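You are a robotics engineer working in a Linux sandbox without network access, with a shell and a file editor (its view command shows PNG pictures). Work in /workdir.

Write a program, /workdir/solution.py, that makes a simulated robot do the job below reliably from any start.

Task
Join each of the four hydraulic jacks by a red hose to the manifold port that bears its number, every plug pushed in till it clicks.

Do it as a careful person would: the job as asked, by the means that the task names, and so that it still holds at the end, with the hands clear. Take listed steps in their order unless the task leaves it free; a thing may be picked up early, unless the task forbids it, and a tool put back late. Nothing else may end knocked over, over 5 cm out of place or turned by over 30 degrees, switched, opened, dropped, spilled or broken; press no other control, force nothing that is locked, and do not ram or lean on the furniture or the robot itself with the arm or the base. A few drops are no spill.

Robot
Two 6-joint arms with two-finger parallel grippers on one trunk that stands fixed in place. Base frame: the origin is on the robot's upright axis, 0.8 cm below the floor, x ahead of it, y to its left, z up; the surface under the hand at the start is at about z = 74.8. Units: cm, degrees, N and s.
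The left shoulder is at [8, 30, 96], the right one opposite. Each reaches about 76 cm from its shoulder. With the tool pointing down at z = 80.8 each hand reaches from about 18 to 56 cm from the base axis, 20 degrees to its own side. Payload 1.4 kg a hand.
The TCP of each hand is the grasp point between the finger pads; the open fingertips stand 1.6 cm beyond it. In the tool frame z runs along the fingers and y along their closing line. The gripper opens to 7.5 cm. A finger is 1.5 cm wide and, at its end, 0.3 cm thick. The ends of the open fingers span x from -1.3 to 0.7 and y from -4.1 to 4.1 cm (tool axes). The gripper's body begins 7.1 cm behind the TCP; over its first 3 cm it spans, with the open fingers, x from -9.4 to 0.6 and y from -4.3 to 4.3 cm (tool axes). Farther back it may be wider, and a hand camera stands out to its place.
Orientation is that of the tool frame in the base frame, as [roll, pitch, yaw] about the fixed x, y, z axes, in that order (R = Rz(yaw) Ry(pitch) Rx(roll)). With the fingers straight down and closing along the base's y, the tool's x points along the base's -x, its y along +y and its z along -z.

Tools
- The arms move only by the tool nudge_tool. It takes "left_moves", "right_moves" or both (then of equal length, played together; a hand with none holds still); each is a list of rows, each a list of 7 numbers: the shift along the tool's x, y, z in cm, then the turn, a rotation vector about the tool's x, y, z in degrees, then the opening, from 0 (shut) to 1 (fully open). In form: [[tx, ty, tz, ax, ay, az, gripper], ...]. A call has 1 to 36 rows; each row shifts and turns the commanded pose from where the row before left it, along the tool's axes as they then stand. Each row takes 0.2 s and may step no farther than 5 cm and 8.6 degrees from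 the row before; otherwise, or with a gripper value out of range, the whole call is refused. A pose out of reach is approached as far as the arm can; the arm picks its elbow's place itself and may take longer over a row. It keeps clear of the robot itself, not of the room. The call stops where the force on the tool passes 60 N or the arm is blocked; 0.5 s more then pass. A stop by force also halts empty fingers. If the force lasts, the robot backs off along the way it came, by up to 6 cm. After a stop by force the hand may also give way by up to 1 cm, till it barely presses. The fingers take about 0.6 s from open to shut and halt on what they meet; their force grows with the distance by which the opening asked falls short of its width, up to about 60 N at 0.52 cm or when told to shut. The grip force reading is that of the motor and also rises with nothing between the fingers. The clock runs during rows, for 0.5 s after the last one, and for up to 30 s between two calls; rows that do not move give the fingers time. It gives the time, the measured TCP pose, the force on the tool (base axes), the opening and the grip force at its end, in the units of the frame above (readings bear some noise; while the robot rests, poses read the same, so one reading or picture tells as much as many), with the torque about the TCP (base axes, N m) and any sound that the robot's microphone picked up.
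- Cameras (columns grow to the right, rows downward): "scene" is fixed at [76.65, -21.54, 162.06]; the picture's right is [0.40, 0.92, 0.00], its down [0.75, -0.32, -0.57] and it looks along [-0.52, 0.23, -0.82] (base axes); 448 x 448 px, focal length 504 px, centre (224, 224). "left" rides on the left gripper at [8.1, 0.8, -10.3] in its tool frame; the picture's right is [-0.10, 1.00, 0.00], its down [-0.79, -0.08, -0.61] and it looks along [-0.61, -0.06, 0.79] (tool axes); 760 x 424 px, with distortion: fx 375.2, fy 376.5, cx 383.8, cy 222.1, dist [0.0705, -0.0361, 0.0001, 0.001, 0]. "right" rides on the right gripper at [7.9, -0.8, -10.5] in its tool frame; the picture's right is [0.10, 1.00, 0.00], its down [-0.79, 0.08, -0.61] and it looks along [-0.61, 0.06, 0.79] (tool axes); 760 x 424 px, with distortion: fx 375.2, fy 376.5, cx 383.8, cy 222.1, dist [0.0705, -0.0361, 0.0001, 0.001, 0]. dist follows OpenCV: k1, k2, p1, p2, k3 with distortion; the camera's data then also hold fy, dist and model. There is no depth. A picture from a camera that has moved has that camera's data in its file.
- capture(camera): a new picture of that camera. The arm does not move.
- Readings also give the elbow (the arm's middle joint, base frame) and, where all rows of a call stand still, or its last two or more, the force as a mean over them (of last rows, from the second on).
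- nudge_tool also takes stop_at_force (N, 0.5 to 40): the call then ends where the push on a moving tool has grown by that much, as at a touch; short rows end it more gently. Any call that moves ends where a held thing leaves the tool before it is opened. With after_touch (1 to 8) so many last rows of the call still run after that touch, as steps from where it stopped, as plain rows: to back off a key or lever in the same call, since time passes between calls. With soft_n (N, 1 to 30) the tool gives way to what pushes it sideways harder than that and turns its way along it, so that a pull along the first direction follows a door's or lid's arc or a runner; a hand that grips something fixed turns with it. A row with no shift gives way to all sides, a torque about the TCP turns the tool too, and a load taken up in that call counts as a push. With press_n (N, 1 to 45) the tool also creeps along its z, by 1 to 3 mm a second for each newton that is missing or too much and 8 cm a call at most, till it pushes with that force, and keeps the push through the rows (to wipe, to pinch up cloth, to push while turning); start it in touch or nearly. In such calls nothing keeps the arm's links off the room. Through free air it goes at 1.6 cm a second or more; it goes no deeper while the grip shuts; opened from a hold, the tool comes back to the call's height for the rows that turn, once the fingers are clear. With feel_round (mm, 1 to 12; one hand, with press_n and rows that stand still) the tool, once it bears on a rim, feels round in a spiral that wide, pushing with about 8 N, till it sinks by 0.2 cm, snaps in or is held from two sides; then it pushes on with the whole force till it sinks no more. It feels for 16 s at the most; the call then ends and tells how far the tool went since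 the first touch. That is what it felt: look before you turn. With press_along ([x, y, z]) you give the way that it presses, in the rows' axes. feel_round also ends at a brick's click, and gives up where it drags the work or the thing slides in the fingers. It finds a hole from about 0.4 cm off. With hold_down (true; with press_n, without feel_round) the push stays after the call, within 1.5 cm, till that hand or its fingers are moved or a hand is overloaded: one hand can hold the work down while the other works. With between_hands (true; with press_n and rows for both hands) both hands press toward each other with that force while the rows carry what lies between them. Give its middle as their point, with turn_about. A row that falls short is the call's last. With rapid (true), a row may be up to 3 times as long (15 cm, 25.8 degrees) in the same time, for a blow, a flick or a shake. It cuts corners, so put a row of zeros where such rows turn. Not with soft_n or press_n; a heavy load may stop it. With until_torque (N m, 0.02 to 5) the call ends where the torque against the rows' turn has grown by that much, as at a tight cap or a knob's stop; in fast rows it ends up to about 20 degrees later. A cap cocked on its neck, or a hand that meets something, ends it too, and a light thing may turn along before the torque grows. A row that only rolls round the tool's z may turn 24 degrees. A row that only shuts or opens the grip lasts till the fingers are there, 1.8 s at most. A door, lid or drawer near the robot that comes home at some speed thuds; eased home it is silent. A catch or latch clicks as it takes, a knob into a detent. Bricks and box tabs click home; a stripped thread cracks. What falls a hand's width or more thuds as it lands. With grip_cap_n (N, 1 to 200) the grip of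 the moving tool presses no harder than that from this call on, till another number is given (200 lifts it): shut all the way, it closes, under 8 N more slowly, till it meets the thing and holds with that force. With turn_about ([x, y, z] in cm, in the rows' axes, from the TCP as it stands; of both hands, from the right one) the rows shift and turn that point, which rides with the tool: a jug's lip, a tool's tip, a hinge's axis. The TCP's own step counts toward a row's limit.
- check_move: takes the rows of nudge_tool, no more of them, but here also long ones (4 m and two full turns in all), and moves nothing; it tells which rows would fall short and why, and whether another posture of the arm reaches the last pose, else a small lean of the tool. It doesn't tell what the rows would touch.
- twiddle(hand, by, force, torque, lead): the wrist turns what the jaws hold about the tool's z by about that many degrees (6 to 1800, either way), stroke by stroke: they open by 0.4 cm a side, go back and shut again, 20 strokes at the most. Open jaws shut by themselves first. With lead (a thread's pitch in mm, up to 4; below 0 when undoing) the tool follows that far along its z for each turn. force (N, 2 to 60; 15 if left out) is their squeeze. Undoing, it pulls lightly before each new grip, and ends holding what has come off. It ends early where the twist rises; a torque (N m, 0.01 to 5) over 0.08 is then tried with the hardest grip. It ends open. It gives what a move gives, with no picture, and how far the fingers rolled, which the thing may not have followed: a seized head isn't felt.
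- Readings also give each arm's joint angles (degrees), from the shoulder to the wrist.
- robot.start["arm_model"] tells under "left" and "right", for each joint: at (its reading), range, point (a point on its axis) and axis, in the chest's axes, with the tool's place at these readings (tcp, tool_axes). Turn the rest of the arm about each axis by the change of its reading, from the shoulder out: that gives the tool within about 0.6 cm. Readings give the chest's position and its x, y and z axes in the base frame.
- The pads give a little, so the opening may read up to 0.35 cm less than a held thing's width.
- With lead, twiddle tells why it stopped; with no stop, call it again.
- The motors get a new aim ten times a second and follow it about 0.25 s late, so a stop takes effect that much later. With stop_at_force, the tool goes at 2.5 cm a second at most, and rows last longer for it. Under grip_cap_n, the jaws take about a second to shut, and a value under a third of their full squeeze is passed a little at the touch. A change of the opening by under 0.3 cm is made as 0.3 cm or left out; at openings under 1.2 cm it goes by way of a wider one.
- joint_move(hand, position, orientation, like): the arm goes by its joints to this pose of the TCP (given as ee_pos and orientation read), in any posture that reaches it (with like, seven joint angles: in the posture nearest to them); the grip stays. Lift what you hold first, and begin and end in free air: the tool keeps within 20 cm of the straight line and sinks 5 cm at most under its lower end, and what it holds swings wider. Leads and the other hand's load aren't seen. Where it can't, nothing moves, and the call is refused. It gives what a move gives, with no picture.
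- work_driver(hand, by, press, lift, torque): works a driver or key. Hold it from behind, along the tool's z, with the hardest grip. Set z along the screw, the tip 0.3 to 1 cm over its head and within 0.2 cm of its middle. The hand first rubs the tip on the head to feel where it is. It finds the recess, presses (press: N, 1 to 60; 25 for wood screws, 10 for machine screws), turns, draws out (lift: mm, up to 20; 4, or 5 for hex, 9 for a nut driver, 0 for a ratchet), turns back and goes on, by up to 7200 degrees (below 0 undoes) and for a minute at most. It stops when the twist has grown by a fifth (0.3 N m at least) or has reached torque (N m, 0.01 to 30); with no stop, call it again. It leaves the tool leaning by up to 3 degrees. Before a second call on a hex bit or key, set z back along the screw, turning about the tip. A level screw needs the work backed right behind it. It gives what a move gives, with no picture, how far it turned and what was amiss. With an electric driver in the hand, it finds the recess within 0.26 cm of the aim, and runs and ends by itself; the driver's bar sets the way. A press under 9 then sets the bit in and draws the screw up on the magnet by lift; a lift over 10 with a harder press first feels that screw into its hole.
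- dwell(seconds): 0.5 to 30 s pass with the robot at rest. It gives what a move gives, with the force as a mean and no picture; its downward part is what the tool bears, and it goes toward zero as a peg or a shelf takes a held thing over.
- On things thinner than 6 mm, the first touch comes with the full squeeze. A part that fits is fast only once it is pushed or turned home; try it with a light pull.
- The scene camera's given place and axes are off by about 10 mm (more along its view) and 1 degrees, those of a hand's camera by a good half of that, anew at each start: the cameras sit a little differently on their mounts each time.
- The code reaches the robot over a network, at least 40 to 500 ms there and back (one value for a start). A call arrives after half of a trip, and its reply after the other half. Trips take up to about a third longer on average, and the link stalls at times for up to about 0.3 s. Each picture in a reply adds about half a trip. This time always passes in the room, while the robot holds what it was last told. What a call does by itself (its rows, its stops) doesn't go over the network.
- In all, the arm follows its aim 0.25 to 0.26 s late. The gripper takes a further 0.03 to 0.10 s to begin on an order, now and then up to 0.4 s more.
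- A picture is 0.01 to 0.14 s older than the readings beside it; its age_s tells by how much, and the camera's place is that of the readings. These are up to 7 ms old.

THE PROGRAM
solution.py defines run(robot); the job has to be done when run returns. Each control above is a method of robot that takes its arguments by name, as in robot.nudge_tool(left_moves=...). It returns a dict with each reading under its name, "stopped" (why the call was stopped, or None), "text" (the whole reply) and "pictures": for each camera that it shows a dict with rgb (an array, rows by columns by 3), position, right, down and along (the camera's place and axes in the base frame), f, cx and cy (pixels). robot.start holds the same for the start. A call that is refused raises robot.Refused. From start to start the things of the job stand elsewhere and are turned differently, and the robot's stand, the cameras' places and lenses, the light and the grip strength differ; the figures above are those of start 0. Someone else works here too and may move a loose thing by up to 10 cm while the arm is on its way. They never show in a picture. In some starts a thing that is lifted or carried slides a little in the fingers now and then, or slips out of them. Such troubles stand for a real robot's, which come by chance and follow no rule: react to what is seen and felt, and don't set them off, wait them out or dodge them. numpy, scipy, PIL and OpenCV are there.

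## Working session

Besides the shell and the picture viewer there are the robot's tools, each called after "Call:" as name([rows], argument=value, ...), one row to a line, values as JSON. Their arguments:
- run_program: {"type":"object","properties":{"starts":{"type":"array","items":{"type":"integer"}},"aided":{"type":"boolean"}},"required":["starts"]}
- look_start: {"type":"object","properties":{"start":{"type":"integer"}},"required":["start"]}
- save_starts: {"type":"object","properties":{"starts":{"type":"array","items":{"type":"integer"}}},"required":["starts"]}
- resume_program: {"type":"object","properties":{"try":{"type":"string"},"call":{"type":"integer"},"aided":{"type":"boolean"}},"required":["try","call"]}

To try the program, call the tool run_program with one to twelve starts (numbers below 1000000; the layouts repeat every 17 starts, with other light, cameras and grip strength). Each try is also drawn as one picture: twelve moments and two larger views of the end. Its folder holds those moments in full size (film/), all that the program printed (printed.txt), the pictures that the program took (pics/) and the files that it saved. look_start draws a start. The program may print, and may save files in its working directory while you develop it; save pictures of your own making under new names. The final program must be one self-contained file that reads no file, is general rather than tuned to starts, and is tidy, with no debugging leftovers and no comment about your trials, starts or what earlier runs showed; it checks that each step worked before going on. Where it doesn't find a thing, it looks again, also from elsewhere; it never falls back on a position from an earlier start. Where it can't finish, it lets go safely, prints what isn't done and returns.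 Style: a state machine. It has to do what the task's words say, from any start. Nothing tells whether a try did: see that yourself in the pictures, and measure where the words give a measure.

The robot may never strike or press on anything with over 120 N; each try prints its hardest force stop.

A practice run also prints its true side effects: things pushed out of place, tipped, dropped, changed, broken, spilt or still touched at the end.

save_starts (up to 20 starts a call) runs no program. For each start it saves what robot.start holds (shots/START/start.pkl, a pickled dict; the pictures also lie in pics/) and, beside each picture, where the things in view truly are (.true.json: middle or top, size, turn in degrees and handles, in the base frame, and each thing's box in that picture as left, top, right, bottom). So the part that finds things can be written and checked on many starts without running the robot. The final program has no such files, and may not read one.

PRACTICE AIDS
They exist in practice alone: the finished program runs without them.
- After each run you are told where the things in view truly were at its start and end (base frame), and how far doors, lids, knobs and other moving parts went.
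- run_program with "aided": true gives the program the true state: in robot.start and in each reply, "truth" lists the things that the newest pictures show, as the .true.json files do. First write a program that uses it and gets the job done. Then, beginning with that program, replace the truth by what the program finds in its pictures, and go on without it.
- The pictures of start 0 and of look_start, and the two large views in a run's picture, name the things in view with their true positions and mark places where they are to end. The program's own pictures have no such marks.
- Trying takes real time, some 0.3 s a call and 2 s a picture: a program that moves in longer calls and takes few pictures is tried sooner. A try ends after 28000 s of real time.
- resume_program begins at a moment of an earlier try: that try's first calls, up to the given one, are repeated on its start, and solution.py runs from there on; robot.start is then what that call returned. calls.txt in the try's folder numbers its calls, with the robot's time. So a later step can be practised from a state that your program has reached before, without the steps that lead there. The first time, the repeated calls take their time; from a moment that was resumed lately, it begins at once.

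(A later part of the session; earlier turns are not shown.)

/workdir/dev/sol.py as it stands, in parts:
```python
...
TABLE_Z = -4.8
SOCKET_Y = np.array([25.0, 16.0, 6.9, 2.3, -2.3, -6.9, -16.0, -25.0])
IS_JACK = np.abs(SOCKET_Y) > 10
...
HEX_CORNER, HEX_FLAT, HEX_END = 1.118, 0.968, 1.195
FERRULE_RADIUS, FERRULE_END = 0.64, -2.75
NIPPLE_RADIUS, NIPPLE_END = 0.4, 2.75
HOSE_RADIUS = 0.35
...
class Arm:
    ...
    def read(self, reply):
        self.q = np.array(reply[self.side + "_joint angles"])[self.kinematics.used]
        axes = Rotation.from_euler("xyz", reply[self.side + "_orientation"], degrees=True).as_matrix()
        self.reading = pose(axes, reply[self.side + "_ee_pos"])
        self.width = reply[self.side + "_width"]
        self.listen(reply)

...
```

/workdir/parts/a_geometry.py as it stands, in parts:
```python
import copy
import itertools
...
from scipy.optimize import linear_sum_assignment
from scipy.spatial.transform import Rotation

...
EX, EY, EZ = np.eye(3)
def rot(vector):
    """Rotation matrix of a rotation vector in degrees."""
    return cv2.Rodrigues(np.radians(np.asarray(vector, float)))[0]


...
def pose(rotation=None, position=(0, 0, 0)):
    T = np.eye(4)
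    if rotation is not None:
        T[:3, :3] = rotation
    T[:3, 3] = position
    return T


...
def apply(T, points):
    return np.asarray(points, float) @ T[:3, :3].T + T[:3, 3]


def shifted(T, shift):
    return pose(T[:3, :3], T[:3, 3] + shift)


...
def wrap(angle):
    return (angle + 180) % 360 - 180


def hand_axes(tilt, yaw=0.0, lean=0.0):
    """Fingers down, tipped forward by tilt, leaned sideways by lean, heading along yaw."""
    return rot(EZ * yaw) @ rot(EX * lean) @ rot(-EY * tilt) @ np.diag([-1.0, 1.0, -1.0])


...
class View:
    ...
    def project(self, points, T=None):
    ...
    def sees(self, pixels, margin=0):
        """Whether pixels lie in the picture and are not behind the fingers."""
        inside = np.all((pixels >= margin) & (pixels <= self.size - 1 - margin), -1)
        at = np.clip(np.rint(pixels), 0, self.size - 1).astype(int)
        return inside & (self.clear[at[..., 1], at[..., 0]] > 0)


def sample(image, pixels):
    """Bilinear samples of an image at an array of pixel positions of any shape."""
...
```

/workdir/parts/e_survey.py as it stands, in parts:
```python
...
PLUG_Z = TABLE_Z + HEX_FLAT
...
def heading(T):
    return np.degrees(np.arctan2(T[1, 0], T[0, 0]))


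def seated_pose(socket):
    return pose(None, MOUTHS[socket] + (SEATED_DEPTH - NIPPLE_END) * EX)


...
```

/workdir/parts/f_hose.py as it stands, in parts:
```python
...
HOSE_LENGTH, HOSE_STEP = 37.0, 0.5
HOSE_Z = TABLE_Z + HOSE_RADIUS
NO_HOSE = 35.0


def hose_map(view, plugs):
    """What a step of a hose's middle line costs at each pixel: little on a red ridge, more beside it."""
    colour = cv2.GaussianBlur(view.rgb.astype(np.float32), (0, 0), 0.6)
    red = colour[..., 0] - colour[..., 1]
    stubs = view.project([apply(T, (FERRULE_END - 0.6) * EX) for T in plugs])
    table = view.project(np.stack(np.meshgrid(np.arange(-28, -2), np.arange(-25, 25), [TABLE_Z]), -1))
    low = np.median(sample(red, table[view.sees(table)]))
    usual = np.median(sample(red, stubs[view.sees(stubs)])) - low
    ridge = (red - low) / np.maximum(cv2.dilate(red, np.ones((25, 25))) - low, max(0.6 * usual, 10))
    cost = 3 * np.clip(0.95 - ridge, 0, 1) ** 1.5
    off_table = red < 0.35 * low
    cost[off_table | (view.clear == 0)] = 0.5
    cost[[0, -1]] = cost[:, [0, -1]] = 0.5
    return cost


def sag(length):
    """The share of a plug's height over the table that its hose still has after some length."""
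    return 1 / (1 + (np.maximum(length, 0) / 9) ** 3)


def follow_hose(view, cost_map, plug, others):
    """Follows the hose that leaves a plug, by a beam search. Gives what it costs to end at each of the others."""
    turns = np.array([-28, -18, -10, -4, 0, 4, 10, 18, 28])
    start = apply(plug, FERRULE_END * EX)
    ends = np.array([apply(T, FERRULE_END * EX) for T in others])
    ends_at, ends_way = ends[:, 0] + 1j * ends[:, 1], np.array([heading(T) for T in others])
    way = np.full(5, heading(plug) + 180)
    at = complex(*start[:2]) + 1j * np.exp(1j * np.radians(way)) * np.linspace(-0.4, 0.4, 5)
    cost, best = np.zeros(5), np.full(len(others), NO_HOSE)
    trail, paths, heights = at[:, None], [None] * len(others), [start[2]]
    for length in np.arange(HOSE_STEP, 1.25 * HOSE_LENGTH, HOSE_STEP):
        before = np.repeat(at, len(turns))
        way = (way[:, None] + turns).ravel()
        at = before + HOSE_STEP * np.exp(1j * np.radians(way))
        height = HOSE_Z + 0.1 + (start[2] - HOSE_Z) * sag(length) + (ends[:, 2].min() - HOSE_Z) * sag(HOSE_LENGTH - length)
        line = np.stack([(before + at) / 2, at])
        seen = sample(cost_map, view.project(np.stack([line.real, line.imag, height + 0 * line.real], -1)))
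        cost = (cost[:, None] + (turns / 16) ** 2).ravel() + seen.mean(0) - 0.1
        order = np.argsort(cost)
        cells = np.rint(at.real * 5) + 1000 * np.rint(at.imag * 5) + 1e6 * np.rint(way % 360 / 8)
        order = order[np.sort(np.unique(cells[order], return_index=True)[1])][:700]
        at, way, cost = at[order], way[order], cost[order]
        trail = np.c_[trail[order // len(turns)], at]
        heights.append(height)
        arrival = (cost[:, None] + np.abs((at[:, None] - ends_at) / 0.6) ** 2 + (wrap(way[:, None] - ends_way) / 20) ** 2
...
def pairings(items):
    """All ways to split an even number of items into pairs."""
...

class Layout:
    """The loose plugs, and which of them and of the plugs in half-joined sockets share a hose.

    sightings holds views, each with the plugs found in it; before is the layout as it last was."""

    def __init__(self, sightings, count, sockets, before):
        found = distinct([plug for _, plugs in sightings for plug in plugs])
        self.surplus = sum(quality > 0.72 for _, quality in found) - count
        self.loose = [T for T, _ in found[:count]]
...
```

View /workdir/v/show.png

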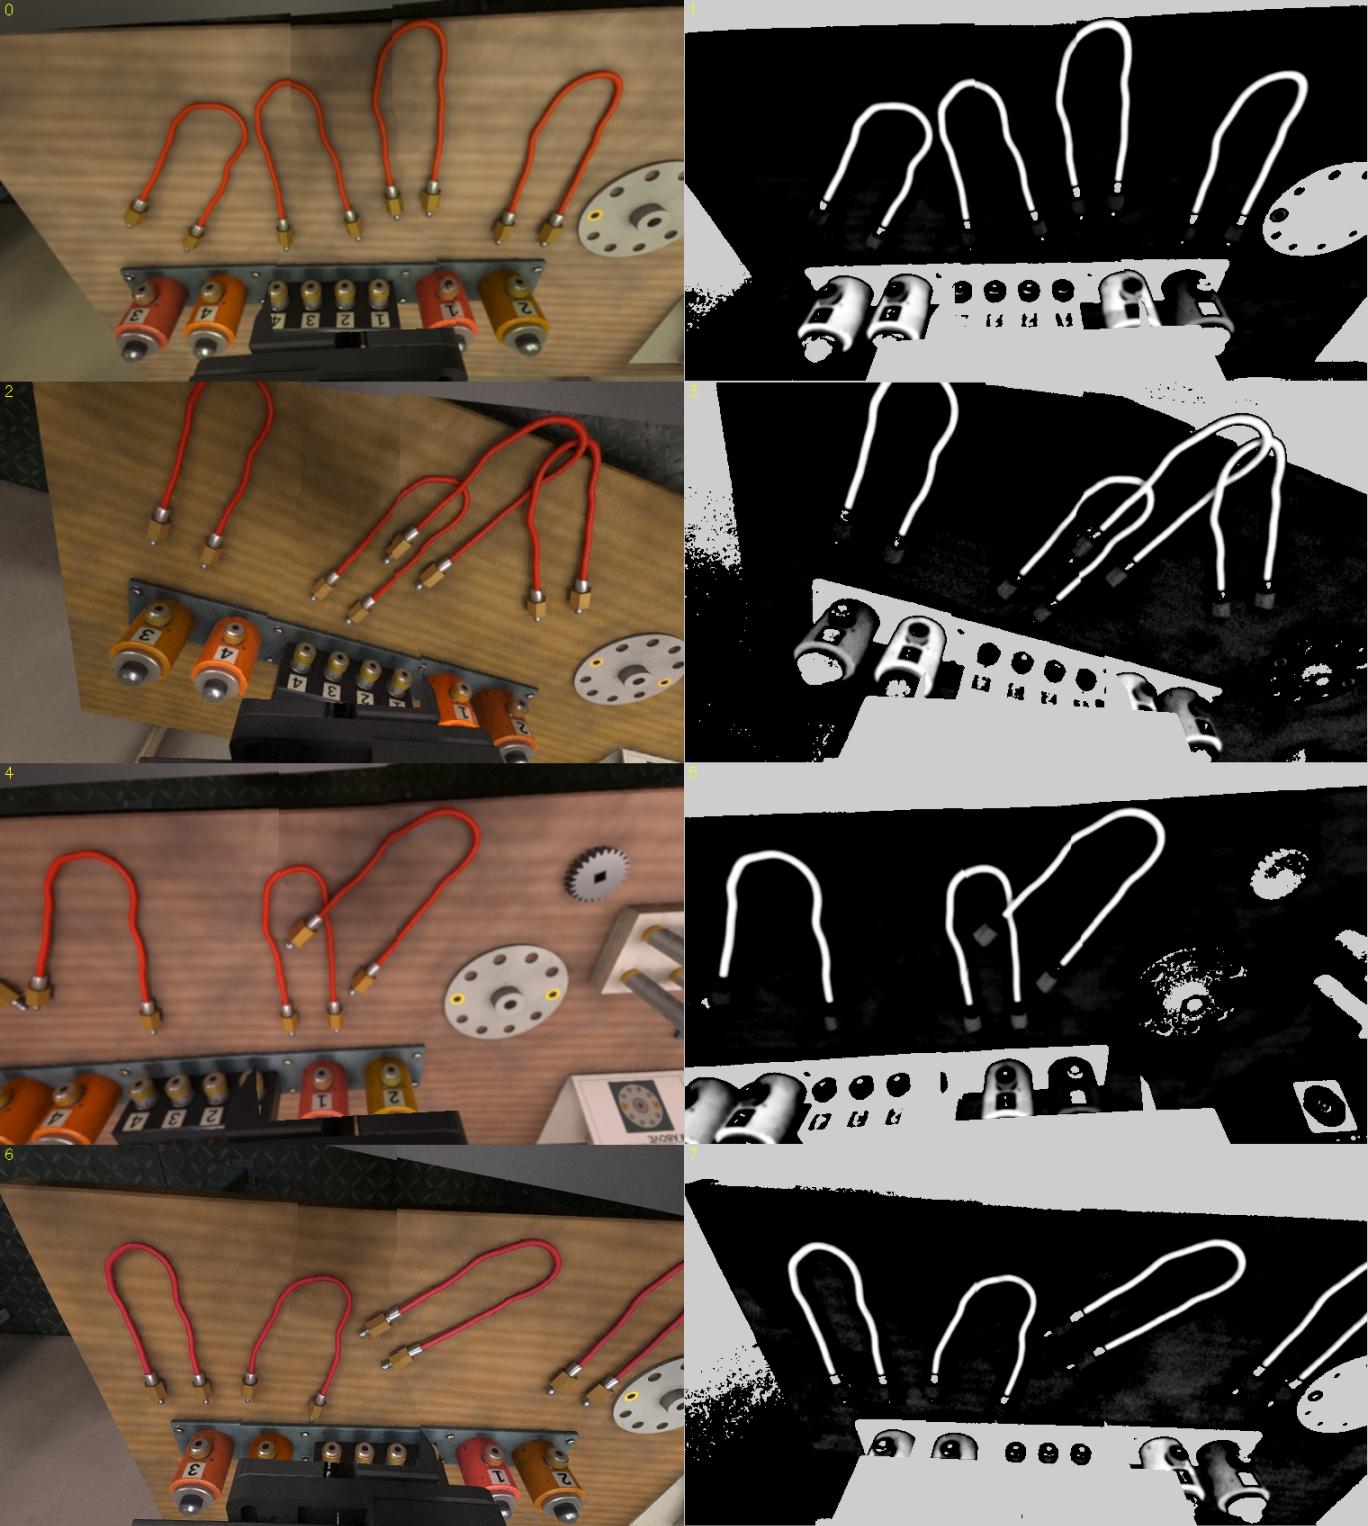

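```bash
cd /workdir && mkdir -p old && cp -r parts old/parts_014 && python - <<'EOF'
import re
p='/workdir/parts/f_hose.py'; s=open(p).read()
head=s[:s.index('class Layout:')]
head+='''def hairpin(first, second):
    """The likely middle line of a hose between two plugs."""
    t = np.linspace(0, 1, 200)[:, None]
    for handle in np.arange(4, 30):
        a, b, c, d = (apply(T, (FERRULE_END - back) * EX) for T, back in
                      ((first, 0), (first, handle), (second, handle), (second, 0)))
        curve = (1 - t) ** 3 * a + 3 * t * (1 - t) * ((1 - t) * b + t * c) + t ** 3 * d
        run = np.r_[0, np.cumsum(np.linalg.norm(np.diff(curve, axis=0), axis=1))]
        if run[-1] > HOSE_LENGTH - 1:
            break
    lengths = np.arange(0, run[-1], HOSE_STEP)
    heights = HOSE_Z + (a[2] - HOSE_Z) * sag(lengths) + (d[2] - HOSE_Z) * sag(run[-1] - lengths)
    return np.c_[np.interp(lengths, run, curve[:, 0]), np.interp(lengths, run, curve[:, 1]), heights]


class Hose:
    """A hose's left and right end: their plugs' poses, their sockets (None while loose), and whether they are sure."""

    def __init__(self, plugs, sockets, sure=(True, True), line=None):
        line = hairpin(*plugs) if line is None else line
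        way = np.unwrap(np.arctan2(*np.diff(line, axis=0).T[1::-1]))
        order = 1 if way[-1] > way[0] else -1
        self.plugs, self.sockets, self.sure = (list(both)[::order] for both in (plugs, sockets, sure))
        self.line = line[::order]

    def loose_ends(self):
        return [end for end in (0, 1) if self.sockets[end] is None]

    def line_from(self, end):
        return self.line[::-1] if end else self.line

    def after(self, end, socket):
        """The hose as it is likely to lie with an end in a socket: it keeps its bend, so the other end comes along."""
        plugs, sockets = list(self.plugs), list(self.sockets)
        plugs[end], sockets[end] = seated_pose(socket), socket
        if sockets[1 - end] is None:
            side = 1 if end else -1
            gap = np.clip(side * (plugs[1 - end][1, 3] - SOCKET_Y[socket]), HOSE_GAP, HOSE_GAP + 2.5)
            plugs[1 - end] = pose(None, [-3, SOCKET_Y[socket] + side * gap, PLUG_Z])
        return Hose(plugs, sockets)


def gather(sightings):
    """Tells which plugs of different views are the same. Gives for each plug its pose and quality by view, best first."""
    plugs = []
    for view, found in sightings:
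        gaps = np.array([[min(3, plug_gap(T, nearest_sight(plug))) for plug in plugs] for T, _ in found])
        same = dict(zip(*linear_sum_assignment(gaps.reshape(len(found), len(plugs)))))
        for k, fit in enumerate(found):
            if k in same and gaps[k, same[k]] < 3:
                plugs[same[k]][view] = fit
            else:
                plugs.append({view: fit})
    return sorted(plugs, key=lambda plug: -sum(quality - 0.5 for _, quality in plug.values()))


def nearest_sight(plug):
    return plug[min(plug, key=lambda view: np.linalg.norm((view.T - plug[view][0])[:3, 3]))][0]


class Layout:
    """The plugs, and which of them share a hose.

    sightings holds views, each with the loose plugs found in it; before is the layout as it last was."""

    def __init__(self, sightings, seated, partner, before):
        count, plugs = 8 - len(seated), gather(sightings)
        self.surplus = sum(max(quality for _, quality in plug.values()) > 0.72 for plug in plugs) - count
        self.missing = max(0, count - len(plugs))
        self.sockets = [None] * len(plugs[:count]) + [socket for socket in sorted(seated) if partner[socket] not in seated]
        fixed = [seated_pose(socket) for socket in self.sockets if socket is not None]
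        self.ends = [nearest_sight(plug) for plug in plugs[:count]] + fixed
        self.cost = np.zeros((len(self.ends) + self.missing,) * 2)
        self.lines = {}
        for view, _ in sightings:
            self.trace(view, [plug[view][0] if view in plug else T for plug, T in zip(plugs[:count], self.ends)] + fixed)
        if self.ends and before is not None and before.ends:
            self.recall(before)
        self.ranked = sorted(((sum(self.cost[pair] for pair in pairs), dict(pairs + [pair[::-1] for pair in pairs]))
                              for pairs in pairings(list(range(len(self.cost))))), key=lambda entry: entry[0])
        self.mate = self.ranked[0][1]
        self.hoses = [self.hose(i, j) for i, j in self.mate.items() if i < j and i < len(self.ends)]
        self.hoses += [joined_hose([view for view, _ in sightings], (socket, partner[socket]))
                       for socket in seated if IS_JACK[socket] and partner[socket] in seated]

    def trace(self, view, ends):
        """Adds what one view tells; its own places of the plugs fit its picture best."""
        cost = np.full(self.cost.shape, NO_HOSE)
        for i, end in enumerate(ends):
            cost[i, :len(ends)], lines = follow_hose(view, end, ends)
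            for j, line in enumerate(lines):
                rank = cost[i, j] + np.linalg.norm((view.T - end)[:3, 3])
                if line is not None and rank < self.lines.get((i, j), (np.inf,))[0]:
                    self.lines[i, j] = rank, line
        self.cost += (cost + cost.T) / 2

    def recall(self, before):
        """Adds what is known from before about plugs that lie about where they did."""
        change = 2 * np.log1p(np.square([[plug_gap(T, U) for U in before.ends] for T in self.ends]))
        count, size = len(before.ends), len(self.ends)
        known = np.array([[0.6 * min(before.doubt(i, j), 25) for j in range(count)] for i in range(count)])
        self.cost[:size, :size] += (change[:, None, :, None] + known + change[None, :, None, :]).min((2, 3))

    def note_move(self, old, new):
        """Notes that a plug was brought somewhere else."""
        self.ends[int(np.argmin([plug_gap(old, T) for T in self.ends]))] = new

    def doubt(self, i, j):
        """How much worse than the best the best pairing is that joins two ends."""
        return next((cost for cost, mate in self.ranked if mate[i] == j), np.inf) - self.ranked[0][0]

    def sure(self, i):
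        """Whether it is plain which seated plug, if any, shares this end's hose."""
        seated = [j for j, socket in enumerate(self.sockets) if socket is not None]
        rivals = range(len(self.cost)) if self.mate[i] in seated else seated
        return all(self.doubt(i, j) > SURE for j in rivals if j != self.mate[i])

    def hose(self, i, j):
        if j >= len(self.ends):
            unseen = self.ends[i] @ pose(None, -np.sign(self.ends[i][1, 3]) * HOSE_GAP * EY)
            unseen[2, 3] = PLUG_Z
            return Hose((self.ends[i], unseen), (self.sockets[i], None), (self.sure(i), False))
        line = self.lines[j, i][1] if (j, i) in self.lines else self.lines[i, j][1][::-1] if (i, j) in self.lines else None
        return Hose(*zip(*[(self.ends[k], self.sockets[k], self.sure(k)) for k in (j, i)]), line)


def joined_hose(views, sockets):
    """A hose that is seated at both ends, as the nearest view shows it."""
    first, second = map(seated_pose, sockets)
    view = min(views, key=lambda view: np.linalg.norm((2 * view.T - first - second)[:3, 3]))
    return Hose((first, second), sockets, line=follow_hose(view, first, [second])[1][0])
'''
head=head.replace("NO_HOSE = 35.0\n","HOSE_GAP = 6.0  # between the plugs of a hose that lies at ease\nNO_HOSE = 35.0  # what it costs to pair two ends with no hose seen between them\nSURE = 15.0  # the lead in cost from which a pairing is trusted\n")
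head=head.replace("def follow_hose(view, cost_map, plug, others):","def follow_hose(view, plug, others):").replace("sample(cost_map,","sample(view.hose_cost,")
head=head.replace('''    usual = np.median(sample(red, stubs[view.sees(stubs)])) - low
''','''    usual = np.median(sample(red, stubs[view.sees(stubs)])) - low if view.sees(stubs).any() else 60
''').replace("stubs = view.project([apply(T, (FERRULE_END - 0.6) * EX) for T in plugs])","stubs = view.project(np.reshape([apply(T, (FERRULE_END - 0.6) * EX) for T in plugs], (-1, 3)))")
open(p,'w').write(head)

p='/workdir/parts/e_survey.py'; s=open(p).read()
s=s.replace('''def seated_pose(socket):''','''def plug_gap(first, second):
    """How unlike two plugs' poses are, in cm on the table."""
    return np.hypot(np.linalg.norm((first - second)[:2, 3]), wrap(heading(first) - heading(second)) / 15)


def seated_pose(socket):''')
open(p,'w').write(s)
EOF
cat > parts/g_space.py <<'EOF'


# ---------------------------------------------------------------- room for the hand, and the order of the work

GRIP_BACK, GRIP_UP = 1.4, 0.74  # the TCP behind and over the middle of a held hexagon
PAD_AHEAD = 0.7  # the middle of the pads before the TCP
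GRIP_WIDTH, PINCH_WIDTH = 3.15, 2.4
# Ways to take a plug: the fingers' turn against its axis and their tilt. Tilted further, they stand back from the rig.
GRIPS = [(turn, tilt) for tilt in (30, 36) for turn in (0, -12, 12, -24, 24)]
CROWDED, BARRED = 30.0, 100.0  # what a grip costs with a loose thing, or a fixed thing, in the way

Step = collections.namedtuple("Step", "cost trouble hose end socket arm grip")


def grip_pose(plug, turn=0, tilt=30):
    """The hand's pose on a plug, whatever the plug's roll."""
    pitch = -np.degrees(np.arcsin(plug[2, 0]))
    level = pose(rot(EZ * heading(plug)) @ rot(EY * pitch * (abs(pitch) > 4)), plug[:3, 3])
    return level @ pose(rot(EZ * turn), (PAD_AHEAD - GRIP_BACK) * EX) @ pose(hand_axes(tilt), [-PAD_AHEAD, 0, GRIP_UP])


def grip_width(turn):
    return GRIP_WIDTH + 0.03 * abs(turn)


@functools.lru_cache(None)
def hand_points(width):
    """Points on the fingers and the gripper's body, in the tool frame."""
    behind = np.arange(-1.6, 10, 0.6)
    front = np.interp(behind, [-1.6, 2.1, 5.5, 7.1], [-0.5, -3.9, -9, -9.4])
    thickness = np.interp(behind, [-1.6, 1.16, 4.33, 5.3], [0.3, 0.75, 2.06, 2.6])
    return np.array([[x, side * (width / 2 + out), -z] for z, edge, thick in zip(behind, front, thickness)
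                     for x in np.linspace(edge, 0.6, 5) for out in (0, thick) for side in (-1, 1)])


def plug_balls(plug):
    """A plug as a row of balls: x, y, z and radius."""
    places = np.outer([-2.4, -1.7, -0.7, 0, 0.7, 1.7, 2.4], EX)
    return np.c_[apply(plug, places), [FERRULE_RADIUS] * 2 + [HEX_CORNER] * 3 + [NIPPLE_RADIUS] * 2]


def hose_balls(hose, end=None, skip=5.0):
    """The fixed and the loose parts of a hose as balls, without the plug and the first stretch at an end."""
    line = hose.line if end is None else hose.line_from(end)[int(skip / HOSE_STEP):]
    fixed, loose = [np.zeros((0, 4))], [np.c_[line, np.full(len(line), HOSE_RADIUS)]]
    for other in {0, 1} - {end}:
        (loose if hose.sockets[other] is None else fixed).append(plug_balls(hose.plugs[other]))
    return np.vstack(fixed), np.vstack(loose)


def clutter(hoses, own, end, skip):
    """The fixed and the loose balls of all hoses that an end of one of them has to mind."""
    return [np.vstack(balls) for balls in zip(*[hose_balls(hose, end if hose is own else None, skip) for hose in hoses])]


def ball_distance(points, balls):
    """The least distance from points to balls; points without a height count at any height."""
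    return (cdist(points, balls[:, :points.shape[1]]) - balls[:, 3]).min(initial=9.0)


def rig_distance(points):
    x, y, z = points.T
    aside = np.abs(y[:, None] - SOCKET_Y)
    jacks = np.maximum(np.hypot(x - 5, aside[:, IS_JACK].min(1)) - 3.2, z - 7)
    sockets = np.maximum(np.hypot(aside.min(1), z) - 1.3, -x)
    manifold, plate = np.maximum(3.25 - x, z - 10), np.maximum(1 - x, z - TABLE_Z - 1.2)
    return np.min([jacks, sockets, manifold, plate])


def hand_trouble(hand, width, balls, plug=None):
    """What it costs to lower the hand to a pose, and to lift a plug from there, for the things that are near."""
    fixed, loose = balls
    points = apply(hand, hand_points(width))
    hard = min(rig_distance(points), ball_distance(points, fixed))
    column = apply(hand, [[x, y, 1.6] for x in (-0.5, 0.6) for y in np.linspace(-1, 1, 7) * (width / 2 + 0.15)])
    if plug is not None:
        column = np.vstack([column, plug_balls(plug)[:-2, :3]])
    soft = ball_distance(column[:, :2], np.vstack(balls)) - 0.15
    return BARRED * (hard < 0.2) + CROWDED * (soft < 0) + 10 * max(0, 1 - hard) + 8 * max(0, 0.9 - soft)


def grip_trouble(plug, balls):
    """The cost of each of the GRIPS on a plug."""
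    return np.array([hand_trouble(grip_pose(plug, turn, tilt), grip_width(turn), balls, plug)
                     + 0.12 * abs(turn) + 0.3 * (tilt - 30) for turn, tilt in GRIPS])


def reach_trouble(arm, hand):
    room = arm.room(hand, shifted(hand, 7 * EZ))
    return BARRED if room < 3 else 0.2 * max(0, 25 - room)


def can_push(arm, socket):
    return arm.room(grip_pose(seated_pose(socket))) >= 20


class Planner:
    """Orders the plugs that are left so that each is likely to lie free when its turn comes."""

    def __init__(self, hoses, partner, arms):
        self.arms = arms
        self.hoses = tuple(sorted(hoses, key=lambda hose: -hose.line[:, 1].mean()))
        taken = {socket for hose in hoses for socket in hose.sockets}
        pairs = sorted({tuple(sorted(pair)) for pair in partner.items()}, key=lambda pair: -SOCKET_Y[list(pair)].sum())
        free = iter(pair for pair in pairs if not taken & set(pair))
        self.pairs = [next((pair for pair in pairs if set(pair) & set(hose.sockets)), None) or next(free)
                      for hose in self.hoses]
        for method in (self.rest, self.nearness, self.reach, self.after):
            setattr(self, method.__name__, functools.lru_cache(None)(method))

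    def options(self, hoses):
        """Each step that could come next, with the cost of it and of all that follows."""
        for k, (hose, pair) in enumerate(zip(hoses, self.pairs)):
            for end in hose.loose_ends():
                socket = pair[1 - end] if pair[end] in hose.sockets else pair[end]
                fetch, bring = self.reach(hose, end, socket)
                trouble = fetch + np.max([self.nearness(hose, end, other) for other in hoses], 0)
                arm, grip = np.unravel_index((trouble + bring).argmin(), trouble.shape)
                cost = (min(trouble[arm, grip], 1.5 * CROWDED) + bring[arm, 0]
                        + 0.15 * plug_gap(hose.plugs[end], seated_pose(socket))
                        + 0.9 * self.rest(hoses[:k] + (self.after(hose, end, socket),) + hoses[k + 1:]))
                yield Step(cost, trouble[arm, grip], hose, end, socket, self.arms[arm], GRIPS[grip])

    def rest(self, hoses):
        return min((step.cost for step in self.options(hoses)), default=0.0)

    def after(self, hose, end, socket):
        return hose.after(end, socket)

    def nearness(self, hose, end, other):
        return grip_trouble(hose.plugs[end], hose_balls(other, end if other is hose else None))

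    def reach(self, hose, end, socket):
        """By arm, the cost of reaching each grip on a plug and of reaching its socket."""
        rooms = np.array([[arm.room(grip_pose(seated_pose(socket)))] for arm in self.arms])
        return (np.array([[reach_trouble(arm, grip_pose(hose.plugs[end], *grip)) for grip in GRIPS] for arm in self.arms]),
                np.where(rooms < 20, 25, 0.1 * np.maximum(0, 60 - rooms)))


def plan_drag(hoses, hose, end, arms, least):
    """How to pull a plug clear by its ferrule or its hose, by at least some way.

    Gives the arm, the hand's pose on the hose and the motion to make, or None."""
    plug, line = hose.plugs[end], hose.line_from(end)
    holds = [(0.0, apply(plug, -2.3 * EX), plug[:3, 0])]
    holds += [(k * HOSE_STEP, line[k], line[k - 2] - line[k + 2]) for k in range(3, 26, 2)]
    pinches = []
    for (length, point, way), turn, arm in itertools.product(holds, (0, -20, 20), arms):
        level = pose(rot(EZ * (np.degrees(np.arctan2(way[1], way[0])) + turn)), [*point[:2], PLUG_Z - 0.2])
        hand = level @ pose(hand_axes(30), [-PAD_AHEAD, 0, GRIP_UP])
        cost = hand_trouble(hand, PINCH_WIDTH, clutter(hoses, hose, end, length + 5))
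        if cost < BARRED:
            pinches.append((cost + reach_trouble(arm, hand) + 0.8 * length + 0.1 * abs(turn), arm, hand))
    balls = clutter(hoses, hose, end, HOSE_LENGTH / 2)
    raised = balls[0], balls[1][balls[1][:, 2] > PLUG_Z + 0.5]
    plans = []
    for cost, arm, hand in sorted(pinches, key=lambda pinch: pinch[0])[:4]:
        for back, aside in itertools.product((1, 4, 7), np.arange(-10.5, 11, 1.5)):
            swing = np.clip(2.5 * aside - heading(plug), -30, 30)
            motion = pose(rot(EZ * swing), hand[:3, 3] + [-back, aside, 0]) @ pose(None, -hand[:3, 3])
            lying = motion @ plug
            if hose.sockets[1 - end] is not None:
                lying[0, 3] = max(lying[0, 3], min(plug[0, 3], -3))
            way = max(hand_trouble(shifted(motion @ hand, share * np.array([back, -aside, 0])), 1.0, raised)
                      for share in np.linspace(0, 0.8, 6))
            total = (cost + way + grip_trouble(lying, balls).min() + 0.4 * np.hypot(back, aside)
                     + 0.3 * min(CROWDED, grip_trouble(shifted(lying, -1.5 * np.sign(aside) * EY), balls).min()))
            if total < BARRED and np.hypot(back, aside) > least:
                plans.append((total, arm, hand, motion))
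    return next((plan[1:] for plan in sorted(plans, key=lambda plan: plan[0]) if plan[1].room(plan[3] @ plan[2]) > 3), None)


def free_spot(hoses, hose, end, arms):
    """A pose on the table, near where a plug lay, at which each of these arms can take it."""
    plug, balls = hose.plugs[end], clutter(hoses, hose, end, HOSE_LENGTH / 2)
    spots = [pose(None, [x, y, PLUG_Z]) for x in (-4, -8, -12, -16) for y in np.arange(-36, 37, 1.5)]
    spots.sort(key=lambda spot: hand_trouble(grip_pose(spot), GRIP_WIDTH + 1.5, balls, spot) + 0.5 * plug_gap(spot, plug))
    return next((spot for spot in spots if all(arm.room(grip_pose(spot)) > 18 for arm in arms)), plug)
EOF
sed -i 's/^import copy$/import collections\nimport copy\nimport functools/; s/^from scipy.spatial.transform import Rotation/from scipy.spatial.distance import cdist\nfrom scipy.spatial.transform import Rotation/' parts/a_geometry.py && head -14 parts/a_geometry.py
```

```text
import collections
import copy
import functools
import itertools
import re

import cv2
import numpy as np
from scipy import ndimage
from scipy.optimize import linear_sum_assignment
from scipy.spatial.distance import cdist
from scipy.spatial.transform import Rotation

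# ---------------------------------------------------------------- geometry
```

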